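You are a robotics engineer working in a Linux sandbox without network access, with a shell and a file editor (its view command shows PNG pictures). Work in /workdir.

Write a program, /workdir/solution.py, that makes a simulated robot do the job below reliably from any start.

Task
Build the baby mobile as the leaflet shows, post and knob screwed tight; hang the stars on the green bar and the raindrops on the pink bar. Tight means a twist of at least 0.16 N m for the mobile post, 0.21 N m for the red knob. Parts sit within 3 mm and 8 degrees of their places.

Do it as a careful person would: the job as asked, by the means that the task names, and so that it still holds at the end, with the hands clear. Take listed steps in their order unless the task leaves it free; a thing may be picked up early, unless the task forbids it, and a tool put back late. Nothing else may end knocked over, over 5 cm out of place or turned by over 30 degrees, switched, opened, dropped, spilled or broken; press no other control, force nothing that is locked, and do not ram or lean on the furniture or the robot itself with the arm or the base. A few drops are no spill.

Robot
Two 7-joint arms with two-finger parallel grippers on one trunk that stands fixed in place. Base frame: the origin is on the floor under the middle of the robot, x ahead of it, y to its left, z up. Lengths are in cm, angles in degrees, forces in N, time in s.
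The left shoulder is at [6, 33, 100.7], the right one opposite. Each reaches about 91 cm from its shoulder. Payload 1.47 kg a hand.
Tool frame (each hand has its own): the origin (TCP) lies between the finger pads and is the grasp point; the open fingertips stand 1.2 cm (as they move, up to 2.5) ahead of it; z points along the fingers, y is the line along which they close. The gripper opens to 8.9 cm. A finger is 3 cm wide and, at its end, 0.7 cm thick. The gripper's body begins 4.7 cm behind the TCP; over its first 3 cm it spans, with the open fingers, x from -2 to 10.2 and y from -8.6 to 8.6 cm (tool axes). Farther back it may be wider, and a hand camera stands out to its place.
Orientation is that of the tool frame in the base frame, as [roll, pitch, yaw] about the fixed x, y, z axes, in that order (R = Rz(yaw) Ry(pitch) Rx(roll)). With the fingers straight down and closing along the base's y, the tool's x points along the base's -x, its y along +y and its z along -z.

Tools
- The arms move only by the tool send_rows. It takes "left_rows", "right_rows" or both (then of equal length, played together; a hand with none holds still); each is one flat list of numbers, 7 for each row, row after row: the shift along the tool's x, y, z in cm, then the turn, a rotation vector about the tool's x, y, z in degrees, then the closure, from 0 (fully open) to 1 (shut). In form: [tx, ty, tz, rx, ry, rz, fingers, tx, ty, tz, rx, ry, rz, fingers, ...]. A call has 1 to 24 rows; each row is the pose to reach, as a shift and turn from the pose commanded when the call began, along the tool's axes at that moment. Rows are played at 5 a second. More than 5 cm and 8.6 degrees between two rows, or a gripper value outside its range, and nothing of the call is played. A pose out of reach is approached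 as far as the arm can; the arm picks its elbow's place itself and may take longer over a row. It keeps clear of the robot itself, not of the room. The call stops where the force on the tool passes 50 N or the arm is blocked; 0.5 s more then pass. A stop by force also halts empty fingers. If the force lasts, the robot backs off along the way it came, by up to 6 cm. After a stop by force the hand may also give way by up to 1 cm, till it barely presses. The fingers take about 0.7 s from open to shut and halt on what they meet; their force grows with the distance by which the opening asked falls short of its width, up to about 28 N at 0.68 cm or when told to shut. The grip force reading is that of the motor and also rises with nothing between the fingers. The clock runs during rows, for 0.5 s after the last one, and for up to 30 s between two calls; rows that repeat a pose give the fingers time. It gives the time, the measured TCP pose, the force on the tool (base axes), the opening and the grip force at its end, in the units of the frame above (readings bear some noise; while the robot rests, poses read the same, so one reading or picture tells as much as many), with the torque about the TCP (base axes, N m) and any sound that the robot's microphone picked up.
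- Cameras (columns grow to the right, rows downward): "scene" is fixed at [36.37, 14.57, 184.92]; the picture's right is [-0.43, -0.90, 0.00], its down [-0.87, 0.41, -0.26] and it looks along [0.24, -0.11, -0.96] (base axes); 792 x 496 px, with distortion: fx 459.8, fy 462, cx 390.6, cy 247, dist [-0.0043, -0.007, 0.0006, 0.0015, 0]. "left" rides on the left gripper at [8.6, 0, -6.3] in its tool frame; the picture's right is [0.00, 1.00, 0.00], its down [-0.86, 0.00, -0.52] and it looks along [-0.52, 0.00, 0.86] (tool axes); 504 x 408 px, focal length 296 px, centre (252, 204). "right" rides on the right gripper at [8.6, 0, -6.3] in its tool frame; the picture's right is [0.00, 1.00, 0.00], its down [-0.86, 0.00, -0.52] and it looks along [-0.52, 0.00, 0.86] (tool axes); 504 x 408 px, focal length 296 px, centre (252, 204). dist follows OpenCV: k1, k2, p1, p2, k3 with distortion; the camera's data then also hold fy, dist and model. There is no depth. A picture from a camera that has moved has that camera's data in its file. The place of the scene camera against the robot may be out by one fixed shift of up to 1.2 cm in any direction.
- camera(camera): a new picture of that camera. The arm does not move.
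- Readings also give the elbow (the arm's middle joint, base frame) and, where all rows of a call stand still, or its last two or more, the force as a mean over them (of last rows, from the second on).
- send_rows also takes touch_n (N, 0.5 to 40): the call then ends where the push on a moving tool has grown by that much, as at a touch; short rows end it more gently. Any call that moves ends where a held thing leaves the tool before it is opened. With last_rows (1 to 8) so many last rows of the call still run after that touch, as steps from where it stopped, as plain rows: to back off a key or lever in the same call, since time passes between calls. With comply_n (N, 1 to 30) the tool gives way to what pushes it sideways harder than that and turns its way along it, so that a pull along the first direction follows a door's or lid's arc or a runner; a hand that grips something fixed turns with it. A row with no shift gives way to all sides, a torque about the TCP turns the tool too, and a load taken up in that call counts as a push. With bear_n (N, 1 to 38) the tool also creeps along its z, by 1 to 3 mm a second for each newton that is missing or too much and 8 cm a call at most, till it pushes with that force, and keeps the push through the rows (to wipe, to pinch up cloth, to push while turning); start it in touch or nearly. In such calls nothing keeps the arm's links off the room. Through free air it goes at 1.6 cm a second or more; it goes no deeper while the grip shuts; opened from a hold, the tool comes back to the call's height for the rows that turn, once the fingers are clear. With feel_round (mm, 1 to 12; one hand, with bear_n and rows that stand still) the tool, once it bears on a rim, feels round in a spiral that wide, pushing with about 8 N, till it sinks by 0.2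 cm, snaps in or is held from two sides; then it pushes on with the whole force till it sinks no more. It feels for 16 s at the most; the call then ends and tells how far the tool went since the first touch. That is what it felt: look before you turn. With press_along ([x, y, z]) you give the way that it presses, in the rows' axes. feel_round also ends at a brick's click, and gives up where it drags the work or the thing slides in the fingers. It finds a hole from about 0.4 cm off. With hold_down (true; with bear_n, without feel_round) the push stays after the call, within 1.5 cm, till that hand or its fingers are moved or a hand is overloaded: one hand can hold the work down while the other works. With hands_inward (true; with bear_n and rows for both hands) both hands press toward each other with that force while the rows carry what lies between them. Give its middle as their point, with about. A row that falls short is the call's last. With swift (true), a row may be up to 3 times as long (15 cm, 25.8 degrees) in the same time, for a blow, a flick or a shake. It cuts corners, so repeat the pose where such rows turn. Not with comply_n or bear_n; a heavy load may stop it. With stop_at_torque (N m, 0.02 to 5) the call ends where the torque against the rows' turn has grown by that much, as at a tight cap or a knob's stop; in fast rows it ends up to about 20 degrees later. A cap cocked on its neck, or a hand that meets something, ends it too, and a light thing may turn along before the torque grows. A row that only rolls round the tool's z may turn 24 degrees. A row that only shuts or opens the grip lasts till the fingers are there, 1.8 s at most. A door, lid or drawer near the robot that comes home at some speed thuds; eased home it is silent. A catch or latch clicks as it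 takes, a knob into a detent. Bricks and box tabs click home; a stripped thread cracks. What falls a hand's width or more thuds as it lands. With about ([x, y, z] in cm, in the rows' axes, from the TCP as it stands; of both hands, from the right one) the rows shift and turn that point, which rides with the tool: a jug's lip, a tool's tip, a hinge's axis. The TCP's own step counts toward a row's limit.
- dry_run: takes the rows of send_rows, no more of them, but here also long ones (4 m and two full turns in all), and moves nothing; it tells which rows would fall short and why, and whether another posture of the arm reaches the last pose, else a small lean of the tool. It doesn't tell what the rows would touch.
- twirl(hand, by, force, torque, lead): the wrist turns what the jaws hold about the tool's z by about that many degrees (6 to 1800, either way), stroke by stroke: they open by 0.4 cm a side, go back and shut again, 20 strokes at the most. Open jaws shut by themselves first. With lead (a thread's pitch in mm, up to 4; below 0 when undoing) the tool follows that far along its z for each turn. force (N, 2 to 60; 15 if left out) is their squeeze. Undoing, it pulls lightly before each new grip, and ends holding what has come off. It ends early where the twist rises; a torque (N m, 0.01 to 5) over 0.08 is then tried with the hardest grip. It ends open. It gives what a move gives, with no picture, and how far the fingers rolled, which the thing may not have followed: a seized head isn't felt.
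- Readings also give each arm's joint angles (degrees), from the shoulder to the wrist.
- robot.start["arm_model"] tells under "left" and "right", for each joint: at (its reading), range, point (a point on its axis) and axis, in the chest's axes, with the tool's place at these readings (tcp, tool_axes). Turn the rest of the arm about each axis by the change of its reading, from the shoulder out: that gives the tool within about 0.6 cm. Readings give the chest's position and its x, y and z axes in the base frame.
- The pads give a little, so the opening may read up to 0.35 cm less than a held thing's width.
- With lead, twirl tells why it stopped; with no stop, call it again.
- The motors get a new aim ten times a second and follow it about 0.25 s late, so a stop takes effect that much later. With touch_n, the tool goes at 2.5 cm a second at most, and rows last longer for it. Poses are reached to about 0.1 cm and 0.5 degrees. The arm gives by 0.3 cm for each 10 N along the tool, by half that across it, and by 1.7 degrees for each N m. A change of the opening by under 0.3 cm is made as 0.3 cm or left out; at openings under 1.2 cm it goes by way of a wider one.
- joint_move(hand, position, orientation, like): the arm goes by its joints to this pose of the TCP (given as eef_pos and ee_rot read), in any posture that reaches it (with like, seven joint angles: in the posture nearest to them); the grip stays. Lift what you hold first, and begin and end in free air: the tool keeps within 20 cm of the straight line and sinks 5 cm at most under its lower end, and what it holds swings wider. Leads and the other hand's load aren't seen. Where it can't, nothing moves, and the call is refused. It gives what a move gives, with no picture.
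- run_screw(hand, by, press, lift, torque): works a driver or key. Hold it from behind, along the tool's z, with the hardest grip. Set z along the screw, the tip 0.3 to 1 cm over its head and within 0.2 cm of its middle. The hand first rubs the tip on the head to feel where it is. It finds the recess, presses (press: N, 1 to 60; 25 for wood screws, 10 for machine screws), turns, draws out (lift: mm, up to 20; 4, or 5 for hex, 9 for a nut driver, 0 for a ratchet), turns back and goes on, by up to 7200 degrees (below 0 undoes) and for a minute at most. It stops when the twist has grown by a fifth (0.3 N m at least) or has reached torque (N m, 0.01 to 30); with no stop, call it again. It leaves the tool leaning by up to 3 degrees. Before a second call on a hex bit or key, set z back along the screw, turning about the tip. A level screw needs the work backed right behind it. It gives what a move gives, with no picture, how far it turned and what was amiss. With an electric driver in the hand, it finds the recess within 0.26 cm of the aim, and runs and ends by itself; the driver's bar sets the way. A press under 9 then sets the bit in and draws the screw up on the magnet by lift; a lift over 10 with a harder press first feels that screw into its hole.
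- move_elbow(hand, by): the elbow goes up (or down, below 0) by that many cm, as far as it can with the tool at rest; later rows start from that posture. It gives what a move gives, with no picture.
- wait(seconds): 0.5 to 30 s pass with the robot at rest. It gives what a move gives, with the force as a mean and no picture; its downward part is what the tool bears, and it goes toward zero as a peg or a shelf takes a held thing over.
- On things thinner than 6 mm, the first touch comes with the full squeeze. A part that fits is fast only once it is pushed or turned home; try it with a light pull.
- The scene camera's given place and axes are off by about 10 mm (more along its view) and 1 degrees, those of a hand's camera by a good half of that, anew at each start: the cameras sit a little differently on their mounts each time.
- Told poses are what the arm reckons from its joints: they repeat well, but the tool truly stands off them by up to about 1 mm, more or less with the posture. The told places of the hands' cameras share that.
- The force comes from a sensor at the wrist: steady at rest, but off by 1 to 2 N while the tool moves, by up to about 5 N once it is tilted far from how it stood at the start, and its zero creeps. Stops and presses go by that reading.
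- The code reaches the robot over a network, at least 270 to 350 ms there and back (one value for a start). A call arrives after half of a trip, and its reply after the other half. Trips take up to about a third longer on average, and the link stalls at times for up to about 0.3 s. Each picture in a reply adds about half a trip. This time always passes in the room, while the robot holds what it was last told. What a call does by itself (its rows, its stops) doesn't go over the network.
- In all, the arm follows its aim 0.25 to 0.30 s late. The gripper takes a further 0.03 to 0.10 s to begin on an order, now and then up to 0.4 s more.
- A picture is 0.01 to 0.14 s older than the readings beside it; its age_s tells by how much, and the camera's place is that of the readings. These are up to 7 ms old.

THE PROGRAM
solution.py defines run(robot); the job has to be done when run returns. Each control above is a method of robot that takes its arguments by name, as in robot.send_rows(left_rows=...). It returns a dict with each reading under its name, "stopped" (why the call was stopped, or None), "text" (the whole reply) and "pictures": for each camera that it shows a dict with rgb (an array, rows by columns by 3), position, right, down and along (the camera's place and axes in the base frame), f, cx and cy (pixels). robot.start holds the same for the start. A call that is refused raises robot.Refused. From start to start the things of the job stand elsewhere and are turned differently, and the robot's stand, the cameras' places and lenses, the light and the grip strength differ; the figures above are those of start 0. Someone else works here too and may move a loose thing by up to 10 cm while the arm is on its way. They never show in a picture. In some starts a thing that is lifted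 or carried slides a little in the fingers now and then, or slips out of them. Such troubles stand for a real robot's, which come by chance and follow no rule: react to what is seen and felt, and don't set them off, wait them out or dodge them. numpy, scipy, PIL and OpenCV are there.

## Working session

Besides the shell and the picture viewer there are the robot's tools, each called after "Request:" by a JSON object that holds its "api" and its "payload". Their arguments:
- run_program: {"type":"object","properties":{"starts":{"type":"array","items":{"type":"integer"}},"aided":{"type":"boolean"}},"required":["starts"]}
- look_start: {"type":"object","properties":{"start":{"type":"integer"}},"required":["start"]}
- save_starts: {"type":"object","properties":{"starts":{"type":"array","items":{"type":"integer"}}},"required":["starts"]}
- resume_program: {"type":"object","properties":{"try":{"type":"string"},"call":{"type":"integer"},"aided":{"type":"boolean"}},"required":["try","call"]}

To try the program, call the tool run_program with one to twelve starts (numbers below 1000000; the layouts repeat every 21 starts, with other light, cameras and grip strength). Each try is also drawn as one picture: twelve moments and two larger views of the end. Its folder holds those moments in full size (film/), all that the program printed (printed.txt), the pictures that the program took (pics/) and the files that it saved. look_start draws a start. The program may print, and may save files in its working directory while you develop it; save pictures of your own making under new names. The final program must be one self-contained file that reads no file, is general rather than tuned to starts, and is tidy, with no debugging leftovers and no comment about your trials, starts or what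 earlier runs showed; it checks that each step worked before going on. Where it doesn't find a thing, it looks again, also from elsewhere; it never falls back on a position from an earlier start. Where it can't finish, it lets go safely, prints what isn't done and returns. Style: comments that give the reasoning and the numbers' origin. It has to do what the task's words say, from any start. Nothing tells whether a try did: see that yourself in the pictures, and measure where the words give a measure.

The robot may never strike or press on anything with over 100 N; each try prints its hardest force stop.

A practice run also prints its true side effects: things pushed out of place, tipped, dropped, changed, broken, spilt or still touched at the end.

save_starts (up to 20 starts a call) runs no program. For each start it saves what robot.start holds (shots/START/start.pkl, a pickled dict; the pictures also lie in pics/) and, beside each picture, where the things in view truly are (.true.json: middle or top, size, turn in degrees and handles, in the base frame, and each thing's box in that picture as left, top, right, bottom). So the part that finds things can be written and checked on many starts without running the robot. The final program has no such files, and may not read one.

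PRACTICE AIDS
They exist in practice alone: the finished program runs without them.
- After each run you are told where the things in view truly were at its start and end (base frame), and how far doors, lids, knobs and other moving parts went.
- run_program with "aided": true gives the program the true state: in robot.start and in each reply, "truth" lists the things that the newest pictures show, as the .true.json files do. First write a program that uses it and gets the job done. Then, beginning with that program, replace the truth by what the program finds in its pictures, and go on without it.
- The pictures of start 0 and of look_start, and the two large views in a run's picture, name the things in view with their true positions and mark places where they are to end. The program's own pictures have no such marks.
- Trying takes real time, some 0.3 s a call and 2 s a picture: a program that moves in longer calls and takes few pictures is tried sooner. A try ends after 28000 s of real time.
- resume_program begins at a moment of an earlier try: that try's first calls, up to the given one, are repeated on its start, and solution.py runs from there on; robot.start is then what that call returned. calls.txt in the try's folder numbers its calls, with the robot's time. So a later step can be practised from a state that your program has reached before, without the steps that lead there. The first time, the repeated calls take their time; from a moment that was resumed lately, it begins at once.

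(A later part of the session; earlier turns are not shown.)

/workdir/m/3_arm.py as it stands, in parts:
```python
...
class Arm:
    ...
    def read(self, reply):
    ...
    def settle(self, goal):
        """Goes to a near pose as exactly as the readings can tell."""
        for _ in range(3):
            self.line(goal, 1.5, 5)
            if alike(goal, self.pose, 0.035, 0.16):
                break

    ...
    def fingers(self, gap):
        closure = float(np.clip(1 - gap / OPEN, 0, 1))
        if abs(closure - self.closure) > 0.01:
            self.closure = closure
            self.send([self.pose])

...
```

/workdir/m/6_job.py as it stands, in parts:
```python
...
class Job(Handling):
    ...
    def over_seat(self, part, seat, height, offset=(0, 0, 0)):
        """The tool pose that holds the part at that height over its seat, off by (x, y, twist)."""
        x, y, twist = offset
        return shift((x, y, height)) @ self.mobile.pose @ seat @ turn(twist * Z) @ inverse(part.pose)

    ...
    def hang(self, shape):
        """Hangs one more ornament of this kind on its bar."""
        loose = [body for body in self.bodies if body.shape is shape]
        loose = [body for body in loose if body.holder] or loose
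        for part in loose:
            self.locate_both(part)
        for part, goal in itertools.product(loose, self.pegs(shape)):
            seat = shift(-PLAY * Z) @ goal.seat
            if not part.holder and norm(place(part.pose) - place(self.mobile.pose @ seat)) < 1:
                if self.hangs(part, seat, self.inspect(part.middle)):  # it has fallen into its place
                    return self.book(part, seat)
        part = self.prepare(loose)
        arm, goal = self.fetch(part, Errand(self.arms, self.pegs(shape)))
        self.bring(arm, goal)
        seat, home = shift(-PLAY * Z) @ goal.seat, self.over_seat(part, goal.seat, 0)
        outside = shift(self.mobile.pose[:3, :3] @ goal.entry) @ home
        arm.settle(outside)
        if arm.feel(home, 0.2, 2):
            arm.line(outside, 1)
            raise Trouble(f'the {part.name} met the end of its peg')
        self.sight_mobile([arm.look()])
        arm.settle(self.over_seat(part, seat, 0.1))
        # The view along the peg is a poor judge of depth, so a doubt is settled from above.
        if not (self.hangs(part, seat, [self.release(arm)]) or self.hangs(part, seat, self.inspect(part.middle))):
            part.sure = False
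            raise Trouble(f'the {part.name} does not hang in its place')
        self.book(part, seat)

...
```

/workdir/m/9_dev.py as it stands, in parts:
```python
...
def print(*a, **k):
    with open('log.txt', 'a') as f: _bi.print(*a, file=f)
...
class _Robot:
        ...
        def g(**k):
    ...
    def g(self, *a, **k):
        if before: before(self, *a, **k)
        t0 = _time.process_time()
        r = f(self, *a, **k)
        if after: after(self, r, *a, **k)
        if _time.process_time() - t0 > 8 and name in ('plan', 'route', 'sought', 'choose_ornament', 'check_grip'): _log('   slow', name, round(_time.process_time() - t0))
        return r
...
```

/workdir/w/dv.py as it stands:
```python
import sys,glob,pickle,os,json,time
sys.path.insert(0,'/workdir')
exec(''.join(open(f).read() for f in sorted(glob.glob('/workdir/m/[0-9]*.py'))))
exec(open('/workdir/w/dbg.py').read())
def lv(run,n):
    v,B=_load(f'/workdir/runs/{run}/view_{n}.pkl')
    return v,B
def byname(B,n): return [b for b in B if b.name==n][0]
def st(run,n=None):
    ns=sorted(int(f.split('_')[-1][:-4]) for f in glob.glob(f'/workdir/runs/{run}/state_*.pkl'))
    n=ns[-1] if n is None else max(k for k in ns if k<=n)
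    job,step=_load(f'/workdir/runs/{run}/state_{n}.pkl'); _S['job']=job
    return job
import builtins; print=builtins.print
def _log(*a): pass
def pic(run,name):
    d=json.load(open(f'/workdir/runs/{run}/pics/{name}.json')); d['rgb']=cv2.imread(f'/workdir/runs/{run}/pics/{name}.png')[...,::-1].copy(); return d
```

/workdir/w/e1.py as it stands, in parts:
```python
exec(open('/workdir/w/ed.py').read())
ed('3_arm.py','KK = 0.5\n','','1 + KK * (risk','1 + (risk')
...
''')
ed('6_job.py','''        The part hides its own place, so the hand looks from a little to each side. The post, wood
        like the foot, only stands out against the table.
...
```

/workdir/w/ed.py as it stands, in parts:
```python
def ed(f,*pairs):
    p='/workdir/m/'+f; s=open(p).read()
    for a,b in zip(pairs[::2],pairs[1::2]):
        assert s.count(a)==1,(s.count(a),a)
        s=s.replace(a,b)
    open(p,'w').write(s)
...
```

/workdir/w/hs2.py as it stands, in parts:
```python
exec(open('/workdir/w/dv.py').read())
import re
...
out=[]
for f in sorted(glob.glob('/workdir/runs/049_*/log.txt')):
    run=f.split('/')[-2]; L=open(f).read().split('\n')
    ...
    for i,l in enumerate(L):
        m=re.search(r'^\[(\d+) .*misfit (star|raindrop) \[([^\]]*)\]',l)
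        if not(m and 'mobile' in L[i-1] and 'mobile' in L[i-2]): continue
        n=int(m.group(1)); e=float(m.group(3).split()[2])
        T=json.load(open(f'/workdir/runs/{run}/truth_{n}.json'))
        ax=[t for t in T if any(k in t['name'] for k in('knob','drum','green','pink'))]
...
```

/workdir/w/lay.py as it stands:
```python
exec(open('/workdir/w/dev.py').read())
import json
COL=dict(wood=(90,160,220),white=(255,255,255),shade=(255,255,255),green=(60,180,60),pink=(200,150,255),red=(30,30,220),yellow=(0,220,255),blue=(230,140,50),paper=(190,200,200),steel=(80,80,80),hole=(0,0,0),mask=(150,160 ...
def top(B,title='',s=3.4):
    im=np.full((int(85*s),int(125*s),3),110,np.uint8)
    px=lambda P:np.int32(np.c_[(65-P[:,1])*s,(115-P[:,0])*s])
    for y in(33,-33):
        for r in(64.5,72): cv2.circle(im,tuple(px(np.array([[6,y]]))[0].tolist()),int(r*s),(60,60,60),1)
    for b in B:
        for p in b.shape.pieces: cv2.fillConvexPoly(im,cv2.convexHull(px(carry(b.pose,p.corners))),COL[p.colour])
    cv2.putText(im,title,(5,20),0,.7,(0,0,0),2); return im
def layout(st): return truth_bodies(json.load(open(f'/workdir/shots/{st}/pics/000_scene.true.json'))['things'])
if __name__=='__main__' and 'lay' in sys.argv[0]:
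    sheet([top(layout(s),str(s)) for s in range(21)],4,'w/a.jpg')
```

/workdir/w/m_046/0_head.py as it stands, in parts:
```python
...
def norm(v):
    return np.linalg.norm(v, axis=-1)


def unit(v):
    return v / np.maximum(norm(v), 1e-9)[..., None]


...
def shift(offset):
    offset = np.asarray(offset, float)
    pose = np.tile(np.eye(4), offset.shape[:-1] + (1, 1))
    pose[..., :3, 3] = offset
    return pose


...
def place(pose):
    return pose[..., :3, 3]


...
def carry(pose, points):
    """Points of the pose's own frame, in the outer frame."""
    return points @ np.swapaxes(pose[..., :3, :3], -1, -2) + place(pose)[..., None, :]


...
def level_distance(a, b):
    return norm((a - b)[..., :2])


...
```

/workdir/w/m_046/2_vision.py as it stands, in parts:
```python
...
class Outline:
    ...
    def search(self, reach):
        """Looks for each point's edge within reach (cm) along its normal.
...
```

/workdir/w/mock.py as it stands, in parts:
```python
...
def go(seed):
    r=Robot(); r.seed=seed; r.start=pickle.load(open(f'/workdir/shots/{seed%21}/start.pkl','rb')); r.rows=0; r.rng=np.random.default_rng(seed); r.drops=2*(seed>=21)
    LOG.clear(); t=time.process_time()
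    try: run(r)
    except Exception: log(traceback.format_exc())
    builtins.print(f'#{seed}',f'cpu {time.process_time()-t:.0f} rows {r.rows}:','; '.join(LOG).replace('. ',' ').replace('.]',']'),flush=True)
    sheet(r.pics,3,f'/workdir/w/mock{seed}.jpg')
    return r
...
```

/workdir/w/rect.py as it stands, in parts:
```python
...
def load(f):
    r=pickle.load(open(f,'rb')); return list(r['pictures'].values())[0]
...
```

```bash
cd /workdir; cat m/4_bench.py
```

```text
# ---------------------------------------------------------------- knowing where things are

SPOTS = grid(115, 0.6)[in_work_area(grid(115, 0.6))] + TABLE * Z
CLOSE = 0.55  # the share of an outline that has to lie on edges for a fit to be believed


class Bench:
    """The two arms, and what is known about the things on the table."""

    def __init__(self, robot):
        self.robot = robot
        self.arms = [Arm(robot, 'left'), Arm(robot, 'right')]
        self.scene_camera = Camera(robot.start['pictures']['scene'])
        self.leaflet, self.mobile = Body('leaflet', LEAFLET), Body('foot', FOOT)
        self.post, self.drum, self.knob = Body('post', POST), Body('drum', DRUM), Body('knob', KNOB)
        self.green, self.pink = Body('green bar', GREEN), Body('pink bar', PINK)
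        # Large things come first, so that small ones are not sought in their colours.
        self.bodies = [self.leaflet, self.mobile, self.green, self.pink, self.post,
                       Body('star', STAR), Body('star', STAR), Body('raindrop', RAINDROP),
                       Body('raindrop', RAINDROP), self.knob, self.drum]
        self.table = None
        self.hung = {}  # ornament: seat

    def others(self, *bodies):
        return [b for b in self.bodies if b.pose is not None and not b.holder and b not in bodies]

    def hiding(self, body):
        """All that may hide the body from a hand's camera."""
        return self.others(body) + [a.held for a in self.arms if a.held and a.held is not body]

    def free_seats(self, shape):
        return [seat for seat in PLACES[shape] if not any(np.allclose(seat, s) for s in self.hung.values())]

    def off_table(self, points):
        """How far points are outside the part of the table that is known to be there."""
        return (points[..., :2] @ self.table[:, :2].T + self.table[:, 2]).max(-1)

    def hazard(self, points):
        """A price for having a part at these points: what falls off the table is lost for good.

        A part may bounce or roll about as far as it fell, so it is best carried low.
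        """
        height = points[..., 2] - TABLE
        return np.maximum(self.off_table(points) + np.minimum(4 + 0.7 * height, 15), 0) + 0.1 * height

    def nearest_arm(self, point):
        return min(self.arms, key=lambda arm: level_distance(arm.chain.shoulder, point))

    # ------------------------------------------------------------ going places

    def go(self, arm, goal):
        """Moves an arm clear of everything, once the other one is out of its way."""
        for other in self.arms:
            if other is not arm:
                self.park(other)
        self.travel(arm, goal)

    def travel(self, arm, goal):
        arm.raise_elbow()
        start, rows = arm.pose, arm.route(goal, Room(self.others()), self.hazard)
        if rows is not None:
            arm.play(rows)
            if not arm.mirrored(goal, arm.joints):
                return arm.raise_elbow()
            arm.play([*rows[::-1], start])
        arm.missed.append(goal)
        raise Trouble(f'the {arm.side} arm has no free way')

    def park(self, arm):
        if not arm.parked:
            self.travel(arm, arm.parking)
            arm.park()

    # ------------------------------------------------------------ looking

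    def scene(self):
        return View(self.robot.camera(camera='scene')['pictures']['scene'], self.scene_camera)

    def sought(self, body, views, others, near=None, reach=15):
        """The best Fit of the body near a point or anywhere, or None."""
        spots = SPOTS if near is None else SPOTS[level_distance(SPOTS, near) < reach]
        if body is not self.mobile:
            if self.mobile.pose is not None:  # it may have fallen on the foot
                spots = spots + np.outer(level_distance(spots, place(self.mobile.pose)) < 6.5, 2.4 * Z)
            return locate(body, views, others, spots)
        foot = locate(Body('foot', FOOT), views, others, spots)
        if body.shape is FOOT:
            return foot
        # The bars may hide the foot, so the mobile is also tried where it stood.
        return max((self.turned(shift(place(each.pose) - place(body.pose)) @ body.pose, views, others)
                    for each in [body] + ([foot.body] if foot else [])), key=lambda each: each.worth)

    def turned(self, pose, views, others):
        """The best Fit of the mobile at this place, whichever way its bars point by now."""
        yaws = [0] if self.green in self.bodies else range(-90, 90, 15)
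        fits = [fit([self.mobile.at(each)], [STANDING], views, others, (2, 1, 0.5, 0.15))[0]
                for each in pose @ turns(Z, yaws)]
        # Where the bars do not show, all headings fit alike, and the given one is kept.
        return max(zip(fits, yaws), key=lambda each: each[0].worth * (1 if each[1] else 1.1))[0]

    def believe(self, body, result, sure=True):
        """Takes over a fitted pose: for sure if the edges support it, else only as a hint."""
        if result is None or sure and result.support < CLOSE:
            return False
        body.pose, body.sure = result.body.pose, sure
        if body is self.mobile:
            body.pose = frame(Z, body.pose[:3, 0], place(body.pose) * (X + Y) + TABLE * Z)
        return True

    def survey(self):
        """Finds everything, and learns how the three cameras really sit."""
        for arm in self.arms:
            arm.park()
            arm.fingers(OPEN)
        scene = self.scene()
        for body in self.bodies:
            self.believe(body, self.sought(body, [scene], self.others(body)), sure=False)
        views = [view for arm in self.arms for view in self.calibrate(arm)]
        for body in self.bodies[1:]:
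            near = None if body.pose is None else body.middle
            nearest = views if near is None else sorted(
                views, key=lambda view: level_distance(place(view.tool), near))[:4]
            seen = [b for b in self.others(body) if b.sure or b is self.leaflet]
            self.believe(body, self.sought(body, nearest, seen, near, 7))
        seen = [body for body in self.bodies if body.sure]
        if len(seen) < 5:
            raise Trouble('too few parts are in sight')
        fit(seen, [FIXED] * len(seen), [scene], (), (4, 3, 2, 1.2, 0.6, 0.3), self.scene_camera)
        if not any(self.believe(self.leaflet, self.sought(self.leaflet, each, seen), sure=False)
                   for each in ([scene], views)):
            raise Trouble('the leaflet is not in sight')
        base = carry(self.leaflet.pose, np.array([(x, y, 0) for x in (-19, 19) for y in (2, 17)]))
        self.table = table_sides(scene, np.vstack([base, *(body.middle for body in seen)]))

    def find_rest(self):
        """Seeks afresh what the hands have not seen yet; its first sighting may have been wrong."""
        rest = [body for body in self.bodies[1:] if not body.sure]
        for body in rest:
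            body.pose = None
        for body in rest:
            self.find(body)

    def calibrate(self, arm):
        """Four views from one spot, a quarter roll apart.

        The camera's error turns with the hand while the parts stay put, so the fit can tell the
        two apart. The fingers, whose place is known, tie the camera to the tool.
        """
        middles = np.array([b.middle for b in self.others(self.leaflet)] + [65 * X])
        out = middles[np.argsort(level_distance(middles, arm.chain.shoulder))[:5]].mean(0)
        out = (out - arm.chain.shoulder) * (X + Y)
        spot = arm.chain.shoulder * (X + Y) + unit(out) * min(norm(out), 56) + (TABLE + 24) * Z
        self.go(arm, arm.upright(spot, -135))
        views = [arm.look()]
        for _ in range(3):
            arm.roll_to(arm.pose @ turn(90 * Z), 90)
            views.append(arm.look())
        fingers, bare = views[0].fingers, [view.without_fingers() for view in views]
        fit(fingers, [FIXED] * 2, bare, (), (1.6, 1.2, 0.6, 0.3, 0.15), arm.camera)
        seen = []
        for body in self.others(self.leaflet):
            result = self.sought(body, views, seen + [b for b in self.others() if b is self.leaflet],
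                                 body.middle, 7)
            seen += [result.body] if result else []
        slacks = [LEANING if body.shape is POST else LYING for body in seen]
        fit(seen + fingers, slacks + [FIXED] * 2, bare, camera=arm.camera)
        return views

    def refresh(self, view, *apart):
        """Checks that the things in view are where they were; someone may have moved one."""
        for body in self.others(*apart):
            if not view.inside(view.project(body.middle[None]))[0]:
                continue
            result, = fit([body], [LEVEL], [view], self.hiding(body), (0.6, 0.3, 0.15))
            if result.support > CLOSE or result.bad < 40 or body is self.leaflet:
                continue
            if not self.believe(body, self.sought(body, [view], self.hiding(body), body.middle)):
                self.believe(body, self.sought(body, [self.scene()], self.others(body), body.middle),
                             sure=False)

    def sight(self, body, views):
        """Measures a loose body in close views; it is sought round its place if it is not there."""
        result = way_up(refit(body, views, self.hiding(body)), body.pose, views, self.hiding(body))
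        if result.support < 0.8:  # it may even have moved between the views
            again = self.sought(body, views[-1:], self.hiding(body), body.middle)
            if again and again.support > result.support + 0.1:
                result = again
        if not self.believe(body, result):
            body.sure = False
            raise Trouble(f'the {body.name} is not where it was')

    def inspect(self, point):
        """Views of the point from two sides, by the nearer hand unless its load is in the way."""
        first, second = sorted(self.arms, key=lambda arm: (bool(arm.held), arm is not self.nearest_arm(point)))
        return self.look_at(first, point) or self.look_at(second, point)

    def look_at(self, arm, point):
        out = unit((point - arm.chain.shoulder) * (X + Y))
        ways = np.vstack([frame(out * np.sin(tilt) - Z * np.cos(tilt), out) @ turns(Z, range(0, 360, 30))
                          for tilt in np.radians((0, 20, 40))])
        rays = carry(ways @ arm.camera.told, np.outer((28, 36, 48), Z))
        poses = (shift(point - rays) @ ways[:, None]).reshape(-1, 4, 4)
        lines = point - place(poses @ arm.camera.told)
        # While the place of the post or of the mobile is in doubt, the hand stays above their height.
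        lowest = TABLE + (12 if self.post.sure and self.mobile.sure else 31)
        free = (Room(self.others()).hand_gap(poses, arm.gap) > 3) & (place(poses)[:, 2] > lowest)
        prices = np.where(free, arm.strain(poses) + norm(lines) / 15, np.inf)
        views = []
        for _ in range(2):
            best = prices.argmin()
            if prices[best] < np.inf:
                self.go(arm, poses[best])
                views.append(arm.look())
                prices += 3 * ramp(angle_between(lines, lines[best]), 45, 0)
        return views

    def find(self, body):
        """Looks from the scene camera, where the body was last, then all over the table."""
        for arm in self.arms:
            self.park(arm)
        hint = self.sought(body, [self.scene()], self.others(body))
        points = [b.middle for b in (hint and hint.body, body) if b and b.pose is not None]
        self.believe(body, hint, sure=False)
        points += [spot for spot in grid(100, 25) + TABLE * Z if self.off_table(spot) < 12]
        for point in points:
            views = self.inspect(point * (X + Y) + (TABLE + (body is self.mobile) * body.shape.centre[2]) * Z)
            results = [self.sought(body, views, self.hiding(body))] if views else []
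            if views and body is not self.mobile and level_distance(point, place(self.mobile.pose)) < 25:
                results += self.perched(body, views)
            # Chance matches with other things' edges are worth about 1.5, true ones 4 and more.
            results = [result for result in results if result and result.worth > 2.5]
            if self.believe(body, max(results, key=lambda result: result.worth, default=None)):
                return
        raise Trouble(f'the {body.name} is nowhere to be seen')

    def perched(self, body, views):
        """Fits of the body on the mobile, where it may have landed on or over its place."""
        yaws = range(-90, 90, 15) if body in (self.green, self.pink) else [0]
        return [fit([body.at(self.mobile.pose @ shift(height * Z) @ seat @ yaw)], [LEANING], views,
                    self.others(body))[0]
                for seat in self.free_seats(body.shape) for height in (0, 1.2) for yaw in turns(Z, yaws)]
```

```bash
cd /workdir; cat > w/hs3.py <<'E'
exec(open('/workdir/w/dv.py').read())
import re
out=[]
for f in sorted(glob.glob('/workdir/runs/049_*/log.txt')):
    run=f.split('/')[-2]; L=open(f).read().split('\n')
    ns=sorted(int(g.split('_')[-1][:-5]) for g in glob.glob(f'/workdir/runs/{run}/truth_*.json'))
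    for i,l in enumerate(L):
        m=re.search(r'^\[(\d+) .*misfit (star|raindrop) \[([^\]]*)\]',l)
        if not(m and 'mobile' in L[i-1] and 'mobile' in L[i-2]): continue
        n=int(m.group(1)); e=float(m.group(3).split()[2])
        T=json.load(open(f'/workdir/runs/{run}/truth_{n}.json'))
        ax=[t for t in T if any(k in t['name'] for k in('knob','drum','green','pink'))]
        if not ax: continue
        ax=np.mean([t['centre'] for t in ax],0)
        v,B=lv(run,n); tool=place(v.tool)
        o=min([t for t in T if m.group(2) in t['name']],key=lambda t:norm(np.array(t['centre'])-tool))
        h=ns[ns.index(n)-1]
        T0=json.load(open(f'/workdir/runs/{run}/truth_{h}.json'))
        o0=min([t for t in T0 if m.group(2) in t['name']],key=lambda t:norm(np.array(t['centre'])-tool))
        r=level_distance(np.array(o['centre']),ax); r0=level_distance(np.array(o0['centre']),ax)
        v0,B0=lv(run,h); arm=v0.fingers[0].holder; part=arm.held
        pp=v0.tool@part.pose; cen=carry(pp,part.shape.centre[None])[0]
        outw=unit((cen-ax)*(X+Y))
        out.append((m.group(2),r-11.26,r0-11.26,level_distance(cen,ax)-11.26,e,v0.tool[:3,2]@outw,v0.tool[2,2],abs(v0.tool[:3,1]@outw)))
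        print(run,n,m.group(2)[:4],arm.side[0],'after %.2f before %.2f believed %.2f misfit %.2f  z.out %.2f z.up %.2f y.out %.2f'%out[-1][1:], o0.get('tilt'), o.get('tilt'))
for k in('star','raindrop'):
    A=np.array([o[1:] for o in out if o[0]==k]); print(k,A.mean(0),A.std(0))
E
OMP_NUM_THREADS=1 python w/hs3.py
```

```text
049_start177 698 star r after 0.07 before 0.07 believed -0.01 misfit -0.03  z.out -1.00 z.up -0.07 y.out 0.00 1 2
049_start177 791 star r after -0.06 before -0.09 believed -0.07 misfit -0.26  z.out -0.96 z.up 0.26 y.out 0.00 1 2
049_start177 860 rain r after 0.11 before 0.23 believed 0.10 misfit 0.07  z.out -1.00 z.up -0.06 y.out 0.01 1 1
049_start177 953 rain r after 0.09 before 0.09 believed 0.03 misfit -0.05  z.out -1.00 z.up -0.01 y.out 0.02 1 1
049_start178 646 star l after 0.06 before 0.06 believed 0.07 misfit -0.01  z.out -1.00 z.up 0.00 y.out 0.01 0 2
049_start178 685 star r after 0.15 before 0.12 believed -0.10 misfit -0.22  z.out -0.97 z.up 0.26 y.out 0.01 0 3
049_start178 753 rain l after 0.07 before -0.02 believed -0.06 misfit 0.14  z.out -1.00 z.up 0.01 y.out 0.00 0 3
049_start178 844 rain l after 0.13 before 0.10 believed 0.09 misfit 0.08  z.out -1.00 z.up -0.01 y.out 0.01 4 2
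049_start179 700 star r after 0.17 before 0.05 believed 0.03 misfit 0.07  z.out -1.00 z.up 0.00 y.out 0.00 0 3
049_start179 823 star r after 0.22 before 0.20 believed 0.11 misfit 0.06  z.out -1.00 z.up 0.00 y.out 0.01 0 3
049_start179 889 rain r after 0.16 before 0.04 believed 0.00 misfit 0.09  z.out -1.00 z.up 0.01 y.out 0.01 1 1
049_start179 1010 rain r after 0.12 before 0.09 believed -0.02 misfit 0.22  z.out -1.00 z.up -0.00 y.out 0.00 0 2
049_start180 656 star r after 0.15 before 0.06 believed -0.02 misfit -0.00  z.out -0.96 z.up -0.23 y.out 0.01 1 3
049_start180 843 star r after 0.11 before 0.13 believed 0.08 misfit -0.01  z.out -0.92 z.up -0.38 y.out 0.01 3 1
049_start180 956 rain r after 0.15 before 0.03 believed 0.04 misfit -0.06  z.out -0.97 z.up -0.26 y.out 0.00 1 1
049_start180 1024 rain r after 0.04 before 0.04 believed 0.02 misfit 0.04  z.out -1.00 z.up 0.00 y.out 0.00 0 1
049_start181 675 star r after 0.03 before 0.03 believed -0.06 misfit -0.08  z.out -1.00 z.up 0.01 y.out 0.00 0 2
049_start181 767 star r after 0.04 before 0.14 believed -0.00 misfit -0.03  z.out -1.00 z.up 0.00 y.out 0.01 1 2
049_start181 836 rain r after 0.15 before 0.15 believed -0.00 misfit 0.17  z.out -1.00 z.up 0.00 y.out 0.01 0 3
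049_start181 931 rain r after 0.15 before 0.05 believed -0.00 misfit 0.17  z.out -1.00 z.up 0.01 y.out 0.01 0 3
049_start182 986 star r after 0.12 before 0.03 believed -0.10 misfit 0.05  z.out -1.00 z.up 0.00 y.out 0.01 1 0
049_start183 829 star r after 0.13 before 0.14 believed 0.10 misfit -0.15  z.out -0.96 z.up 0.26 y.out 0.01 0 2
049_start183 919 star r after 0.10 before 0.12 believed 0.06 misfit -0.00  z.out -0.97 z.up -0.22 y.out 0.01 1 3
049_start183 1008 rain r after 0.03 before 0.22 believed 0.16 misfit -0.01  z.out -1.00 z.up -0.00 y.out 0.01 1 2
049_start183 1049 rain l after 0.08 before 0.08 believed -0.05 misfit 0.09  z.out -1.00 z.up 0.02 y.out 0.01 1 2
049_start184 636 star r after 0.02 before 0.12 believed 0.12 misfit -0.07  z.out -1.00 z.up -0.00 y.out 0.01 1 1
049_start184 730 star r after -0.01 before 0.09 believed 0.12 misfit -0.23  z.out -0.97 z.up 0.26 y.out 0.00 0 0
049_start184 797 rain r after 0.04 before 0.14 believed 0.18 misfit -0.08  z.out -1.00 z.up 0.01 y.out 0.01 0 2
049_start184 890 rain r after 0.08 before -0.01 believed 0.05 misfit -0.11  z.out -1.00 z.up 0.01 y.out 0.00 1 1
049_start185 616 star r after 0.11 before 0.11 believed 0.01 misfit -0.07  z.out -0.96 z.up -0.23 y.out 0.00 2 3
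049_start185 683 star r after -0.07 before 0.03 believed 0.04 misfit -0.25  z.out -0.96 z.up 0.25 y.out 0.00 0 2
049_start185 754 rain r after 0.17 before -0.13 believed -0.12 misfit -0.03  z.out -1.00 z.up -0.00 y.out 0.01 1 1
049_start185 851 rain r after 0.10 before 0.08 believed 0.11 misfit -0.22  z.out -1.00 z.up 0.00 y.out 0.00 1 1
049_start186 624 star r after 0.12 before 0.17 believed 0.08 misfit 0.05  z.out -1.00 z.up -0.00 y.out 0.00 0 2
049_start186 718 star r after 0.19 before -0.02 believed -0.04 misfit -0.21  z.out -0.97 z.up 0.26 y.out 0.01 1 2
049_start186 789 rain r after 0.27 before 0.07 believed -0.01 misfit 0.20  z.out -1.00 z.up 0.02 y.out 0.01 1 1
049_start186 877 rain r after 0.15 before 0.17 believed 0.12 misfit 0.14  z.out -1.00 z.up 0.04 y.out 0.00 1 1
049_start188 621 star r after 0.06 before 0.06 believed -0.05 misfit -0.14  z.out -1.00 z.up 0.01 y.out 0.00 1 1
049_start188 713 star r after 0.04 before 0.14 believed -0.05 misfit -0.12  z.out -1.00 z.up -0.00 y.out 0.01 1 2
star [ 0.08  0.08  0.02 -0.08 -0.98  0.02  0.01] [0.07 0.07 0.07 0.11 0.02 0.18 0.  ]
raindrop [ 0.12  0.08  0.03  0.05 -1.   -0.01  0.01] [0.06 0.08 0.08 0.12 0.01 0.06 0.01]
```

```bash
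cd /workdir; cat w/ed.py; cat > /tmp/e.py <<'E'
exec(open('/workdir/w/ed.py').read())
ed('6_job.py', """        arm.settle(self.over_seat(part, seat, 0.1))
""", """        # A ring comes to rest about 1 mm farther out on its peg than it is let go.
        arm.settle(self.over_seat(part, seat @ shift(-0.1 * Z), 0.1))
""")
E
python /tmp/e.py; ./mk.sh; cat w/mock.py | head -120
```

```text
def ed(f,*pairs):
    p='/workdir/m/'+f; s=open(p).read()
    for a,b in zip(pairs[::2],pairs[1::2]):
        assert s.count(a)==1,(s.count(a),a)
        s=s.replace(a,b)
    open(p,'w').write(s)
def between(f,a,b,new):
    p='/workdir/m/'+f; s=open(p).read()
    assert s.count(a)==1,(s.count(a),a)
    i=s.index(a); j=s.index(b,i) if b else len(s)
    open(p,'w').write(s[:i]+new+s[j:])
2529 solution.py
# belief-only simulation of the planner: python w/mock.py seed...   (seed%21 = layout; seed>=21: perturbed + drops)
import sys,glob,pickle,os,json,time,types,traceback
exec(open('/workdir/w/lay.py').read())
LOG=[]
def log(*a): LOG.append(' '.join(map(str,a)))
def fit(bodies,slacks,views,others=(),reaches=(),camera=None): return [Fit(b.at(b.pose),100,0,0) for b in bodies]
_Arm=Arm
class Arm(_Arm):
    def rest(s): pass
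    def look(s): return types.SimpleNamespace(camera=s.camera,tool=s.pose)
    def send(s,poses,**o):
        poses=np.array(poses); J=s.chain.follow(poses,s.joints); s.robot.rows+=len(poses)
        if J is None:
            j,st=s.chain.solve(poses[-1:])
            log('  !follow',s.side,np.round(place(poses[-1]),1),np.round(s.joints),st,[f.name for f in traceback.extract_stack()[-5:-1]])
            if st[0]==np.inf: return None
            J=j
        s.pose,s.joints=poses[-1],J[-1]
        if s.closure<1: s.gap=OPEN*(1-s.closure)
        job=s.robot.job
        if s.held and s.held is not job.mobile and len(poses)>8 and s.robot.drops and s.robot.rng.random()<0.04 and 'touch_n' not in o:
            s.robot.drops-=1; lost=s.unload(); s.gap=0
            where=place(poses[s.robot.rng.integers(len(poses))]); scatter(job,lost,where,4,s.robot.rng,True); lost.sure=False
            log('  DROP',lost.name,np.round(lost.middle),lost.shape.rest_of(lost.pose)); raise Trouble('slipped')
    def feel(s,goal,step=0.2,force=3.0):
        if step==0.12 and s.held: s.send(straight(s.pose,shift(2.5*Z)@goal,1,2),touch_n=1); return True
        s.send(straight(s.pose,goal,1,2),touch_n=1); return False
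    def grip(s,w): s.closure=1.0; s.gap=w; return True
    def park(s): s.pose=s.parking; s.joints=s.chain.solve(s.pose[None])[0][0]; s.parked=True
    def read(s,r):
        if r: _Arm.read(s,r)
        else: s.joints=s.chain.solve(s.pose[None])[0][0]
def scatter(job,b,where,r,rng,anyrest):
    room=Room(job.others(b))
    for k in range(3000):
        p=where*(X+Y)+TABLE*Z+rng.normal(size=3)*(X+Y)*(r*(1+k/100))
        rest=b.shape.rests[rng.integers(len(b.shape.rests)) if anyrest else b.shape.rest_of(b.pose)]
        if b.shape is POST: rest=POST.rests[1]
        if b.shape in (STAR,RAINDROP): rest=b.shape.rests[0]
        pose=shift(p)@turn(rng.uniform(0,360)*Z)@rest
        c=carry(pose,b.shape.centre[None])[0]
        inside=any(o.shape.distance(carry(inverse(o.pose),c[None]))[0]<0 for o in job.others(b))
        if room.body_gap(pose[None],b.shape,False)[0]>0.4 and not inside and job.off_table(p)<(-8 if b.shape is FOOT else -2) and min(level_distance(p,a.chain.shoulder) for a in job.arms)<82 and carry(inverse(job.leaflet.pose),p[None])[0,1]<-2: b.pose=pose; return
class Robot:
    class Refused(Exception): pass
    def move_elbow(s,**k): return None
_Job=Job
class Job(_Job):
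    def survey(s):
        r=s.robot; r.job=s
        for a in s.arms: a.park(); a.fingers(OPEN)
        P=pickle.load(open(f'/workdir/w/lay{r.seed%21}.pkl','rb'))
        for b in s.bodies:
            k=[n for n,p in P].index({'green bar':'green','pink bar':'pink','raindrop':'drop'}.get(b.name,b.name)); b.pose=P.pop(k)[1]; b.sure=True
        pic=r.start['pictures']['scene']; base=carry(s.leaflet.pose,np.array([(x,y,0) for x in(-19,19) for y in(2,17)]))
        s.table=table_sides(View(pic,Camera(pic)),np.vstack([base,*(b.middle for b in s.bodies[1:])]))
        if len(s.table)>200: s.table=np.array([[-1,0,51.],[1,0,-123],[0,1,-64],[0,-1,-66]])
        if r.seed>=21:
            for k in r.rng.choice(10,3,replace=False)+1: scatter(s,s.bodies[k],s.bodies[k].middle,5,r.rng,False)
        r.pics=[top(s.others(),str(r.seed),2.4)]
    def refresh(s,*a): pass
    def scene(s): return None
    def sight(s,b,v): b.sure=True
    def sought(s,b,*a): return Fit(b.at(b.pose),100,0,0)
    def perched(s,*a): return []
    def turned(s,pose,*a): return Fit(s.mobile.at(pose),100,0,0)
    def lower(s,arm,part,seat,home=0.3): arm.line(s.over_seat(part,seat,0))
    def stroke(s,part,*a): s.builder.send(s.builder.pose@turns(Z,range(20,281,20))); return 280,1.0
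    def review(s): pass
    def attempt(s,step,*a):
        def f(*a):
            t=time.process_time()
            try: step(*a)
            except Trouble as e: log('  TROUBLE',step.__name__,e,[f.name for f in traceback.extract_tb(e.__traceback__)][2:]); raise
            finally:
                if time.process_time()-t>25: log('  slow',step.__name__,round(time.process_time()-t))
        ok=_Job.attempt(s,f,*a)
        if step.__name__=='make_room' or not ok: s.robot.pics.append(top(s.others(),'' if ok else 'FAIL',2.4))
        return ok
    def set_down(s,arm,pose): b=arm.held; _Job.set_down(s,arm,pose); log('aside',b.name,arm.side[0],np.round(b.middle[:2]),b.shape.rest_of(pose))
    def turn_over(s,b): _Job.turn_over(s,b); log('over',np.round(b.middle[:2]),round(heading(b.pose[:3,0])))
    def push(s,b,*a): log('push',b.name,np.round(b.middle[:2])); _Job.push(s,b,*a)
    def slide_foot(s,lane): _Job.slide_foot(s,lane); log('foot',np.round(s.mobile.middle[:2]))
    def move_mobile(s,a,w=0*X): log('turn',round(a),np.round(w[:2]) if w.any() else ''); p=s.mobile.pose; _Job.move_mobile(s,a,w); s.mobile.pose=shift(w)@p@turn(-a*Z)
    def give_up(s): log('FAILED')
import builtins
def print(*a,**k): pass
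def go(seed):
    r=Robot(); r.seed=seed; r.start=pickle.load(open(f'/workdir/shots/{seed%21}/start.pkl','rb')); r.rows=0; r.rng=np.random.default_rng(seed); r.drops=2*(seed>=21)
    LOG.clear(); t=time.process_time()
    try: run(r)
    except Exception: log(traceback.format_exc())
    builtins.print(f'#{seed}',f'cpu {time.process_time()-t:.0f} rows {r.rows}:','; '.join(LOG).replace('. ',' ').replace('.]',']'),flush=True)
    sheet(r.pics,3,f'/workdir/w/mock{seed}.jpg')
    return r
if __name__=='__main__' and 'mock' in sys.argv[0]:
    for s in sys.argv[1:]: go(int(s))
```

```bash
cd /workdir; export OMP_NUM_THREADS=1; (python w/mock.py 0 1 2 3 4 5 6 7 8 9 10 > w/mockA.txt 2>&1 &); (python w/mock.py 11 12 13 14 15 16 17 18 19 20 > w/mockB.txt 2>&1 &); rm -f runs/04[0-8]*/view_*.pkl; sleep 560; cat w/mockA.txt w/mockB.txt; df -h . | tail -1
```

```text
#0 cpu 88 rows 1407: aside knob l [62 48] 0; aside post l [60 55] 0; turn 30 ; turn 105 ; turn 105 ; turn 60 ; turn 105 ; turn 105 
#1 cpu 95 rows 1243: aside post l [62 55] 0; aside knob l [65 30] 0; turn 90 ;   slow hang 28; turn 60 ; turn 105 ; turn 105 
#2 cpu 116 rows 1584: aside green bar l [65 42] 0; aside pink bar l [65 50] 0; aside post l [60 55] 0; foot [65 17];   slow place_foot 37; aside drum l [68 35] 0; aside knob l [65 42] 0; turn 90 ; turn 90 ; turn 90 ; turn 90 ; turn 90 ; turn 90 
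#3 cpu 95 rows 1427: foot [55 -3]; aside post r [62 22] 1; aside post l [65 30] 0;   slow screw 34; turn 60 ; turn 90 ; turn 90 ; turn 90 ; turn 105 ; turn 105 
#4 cpu 100 rows 1580: aside green bar l [65 40] 0; aside pink bar l [65 32] 0; aside post l [65 48] 0; foot [62  9];   slow place_foot 34; aside knob l [65 25] 0; aside knob l [65 35] 0; turn 30 ; turn 90 ; turn 90 ; turn 90 ; turn 90 ; turn 90 
#11 cpu 92 rows 1554: aside green bar l [60 45] 0; foot [57 -1]; aside post l [60 52] 1; aside post l [60 52] 0; aside knob l [62 25] 0; turn 30 ; turn 105 ; turn 105 ; turn 60 ; turn 105 ; turn 105 
#12 cpu 95 rows 1507: aside green bar l [62 45] 0; aside pink bar l [62 52] 0; foot [64 15]; aside post l [62 35] 0; turn 30 ; turn 90 ; turn 90 ; turn 90 ; turn 90 ; turn 90 
#13 cpu 83 rows 1446: aside green bar l [62 32] 0; aside pink bar l [62 40] 0; foot [59  3]; aside knob r [62 25] 0; aside post r [62 18] 0; turn 105 ; turn 105 ; turn 60 ; turn 105 ; turn 105 
#14 cpu 90 rows 1518: aside green bar l [62 28] 0; aside post l [62 35] 0; foot [58  1]; aside pink bar l [65 42] 0; aside drum r [62 20] 0; turn 105 ; turn 105 ; turn 60 ; turn 105 ; turn 105 
#15 cpu 110 rows 1479: foot [61  6]; aside pink bar l [65 38] 0; aside drum l [72 35] 0; aside post l [72 45] 0; turn 60 ; turn 90 ; turn 90 ; turn 90 ; turn 90 ; turn 90 
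/dev/vda        252G   31G   51G  38% /
```

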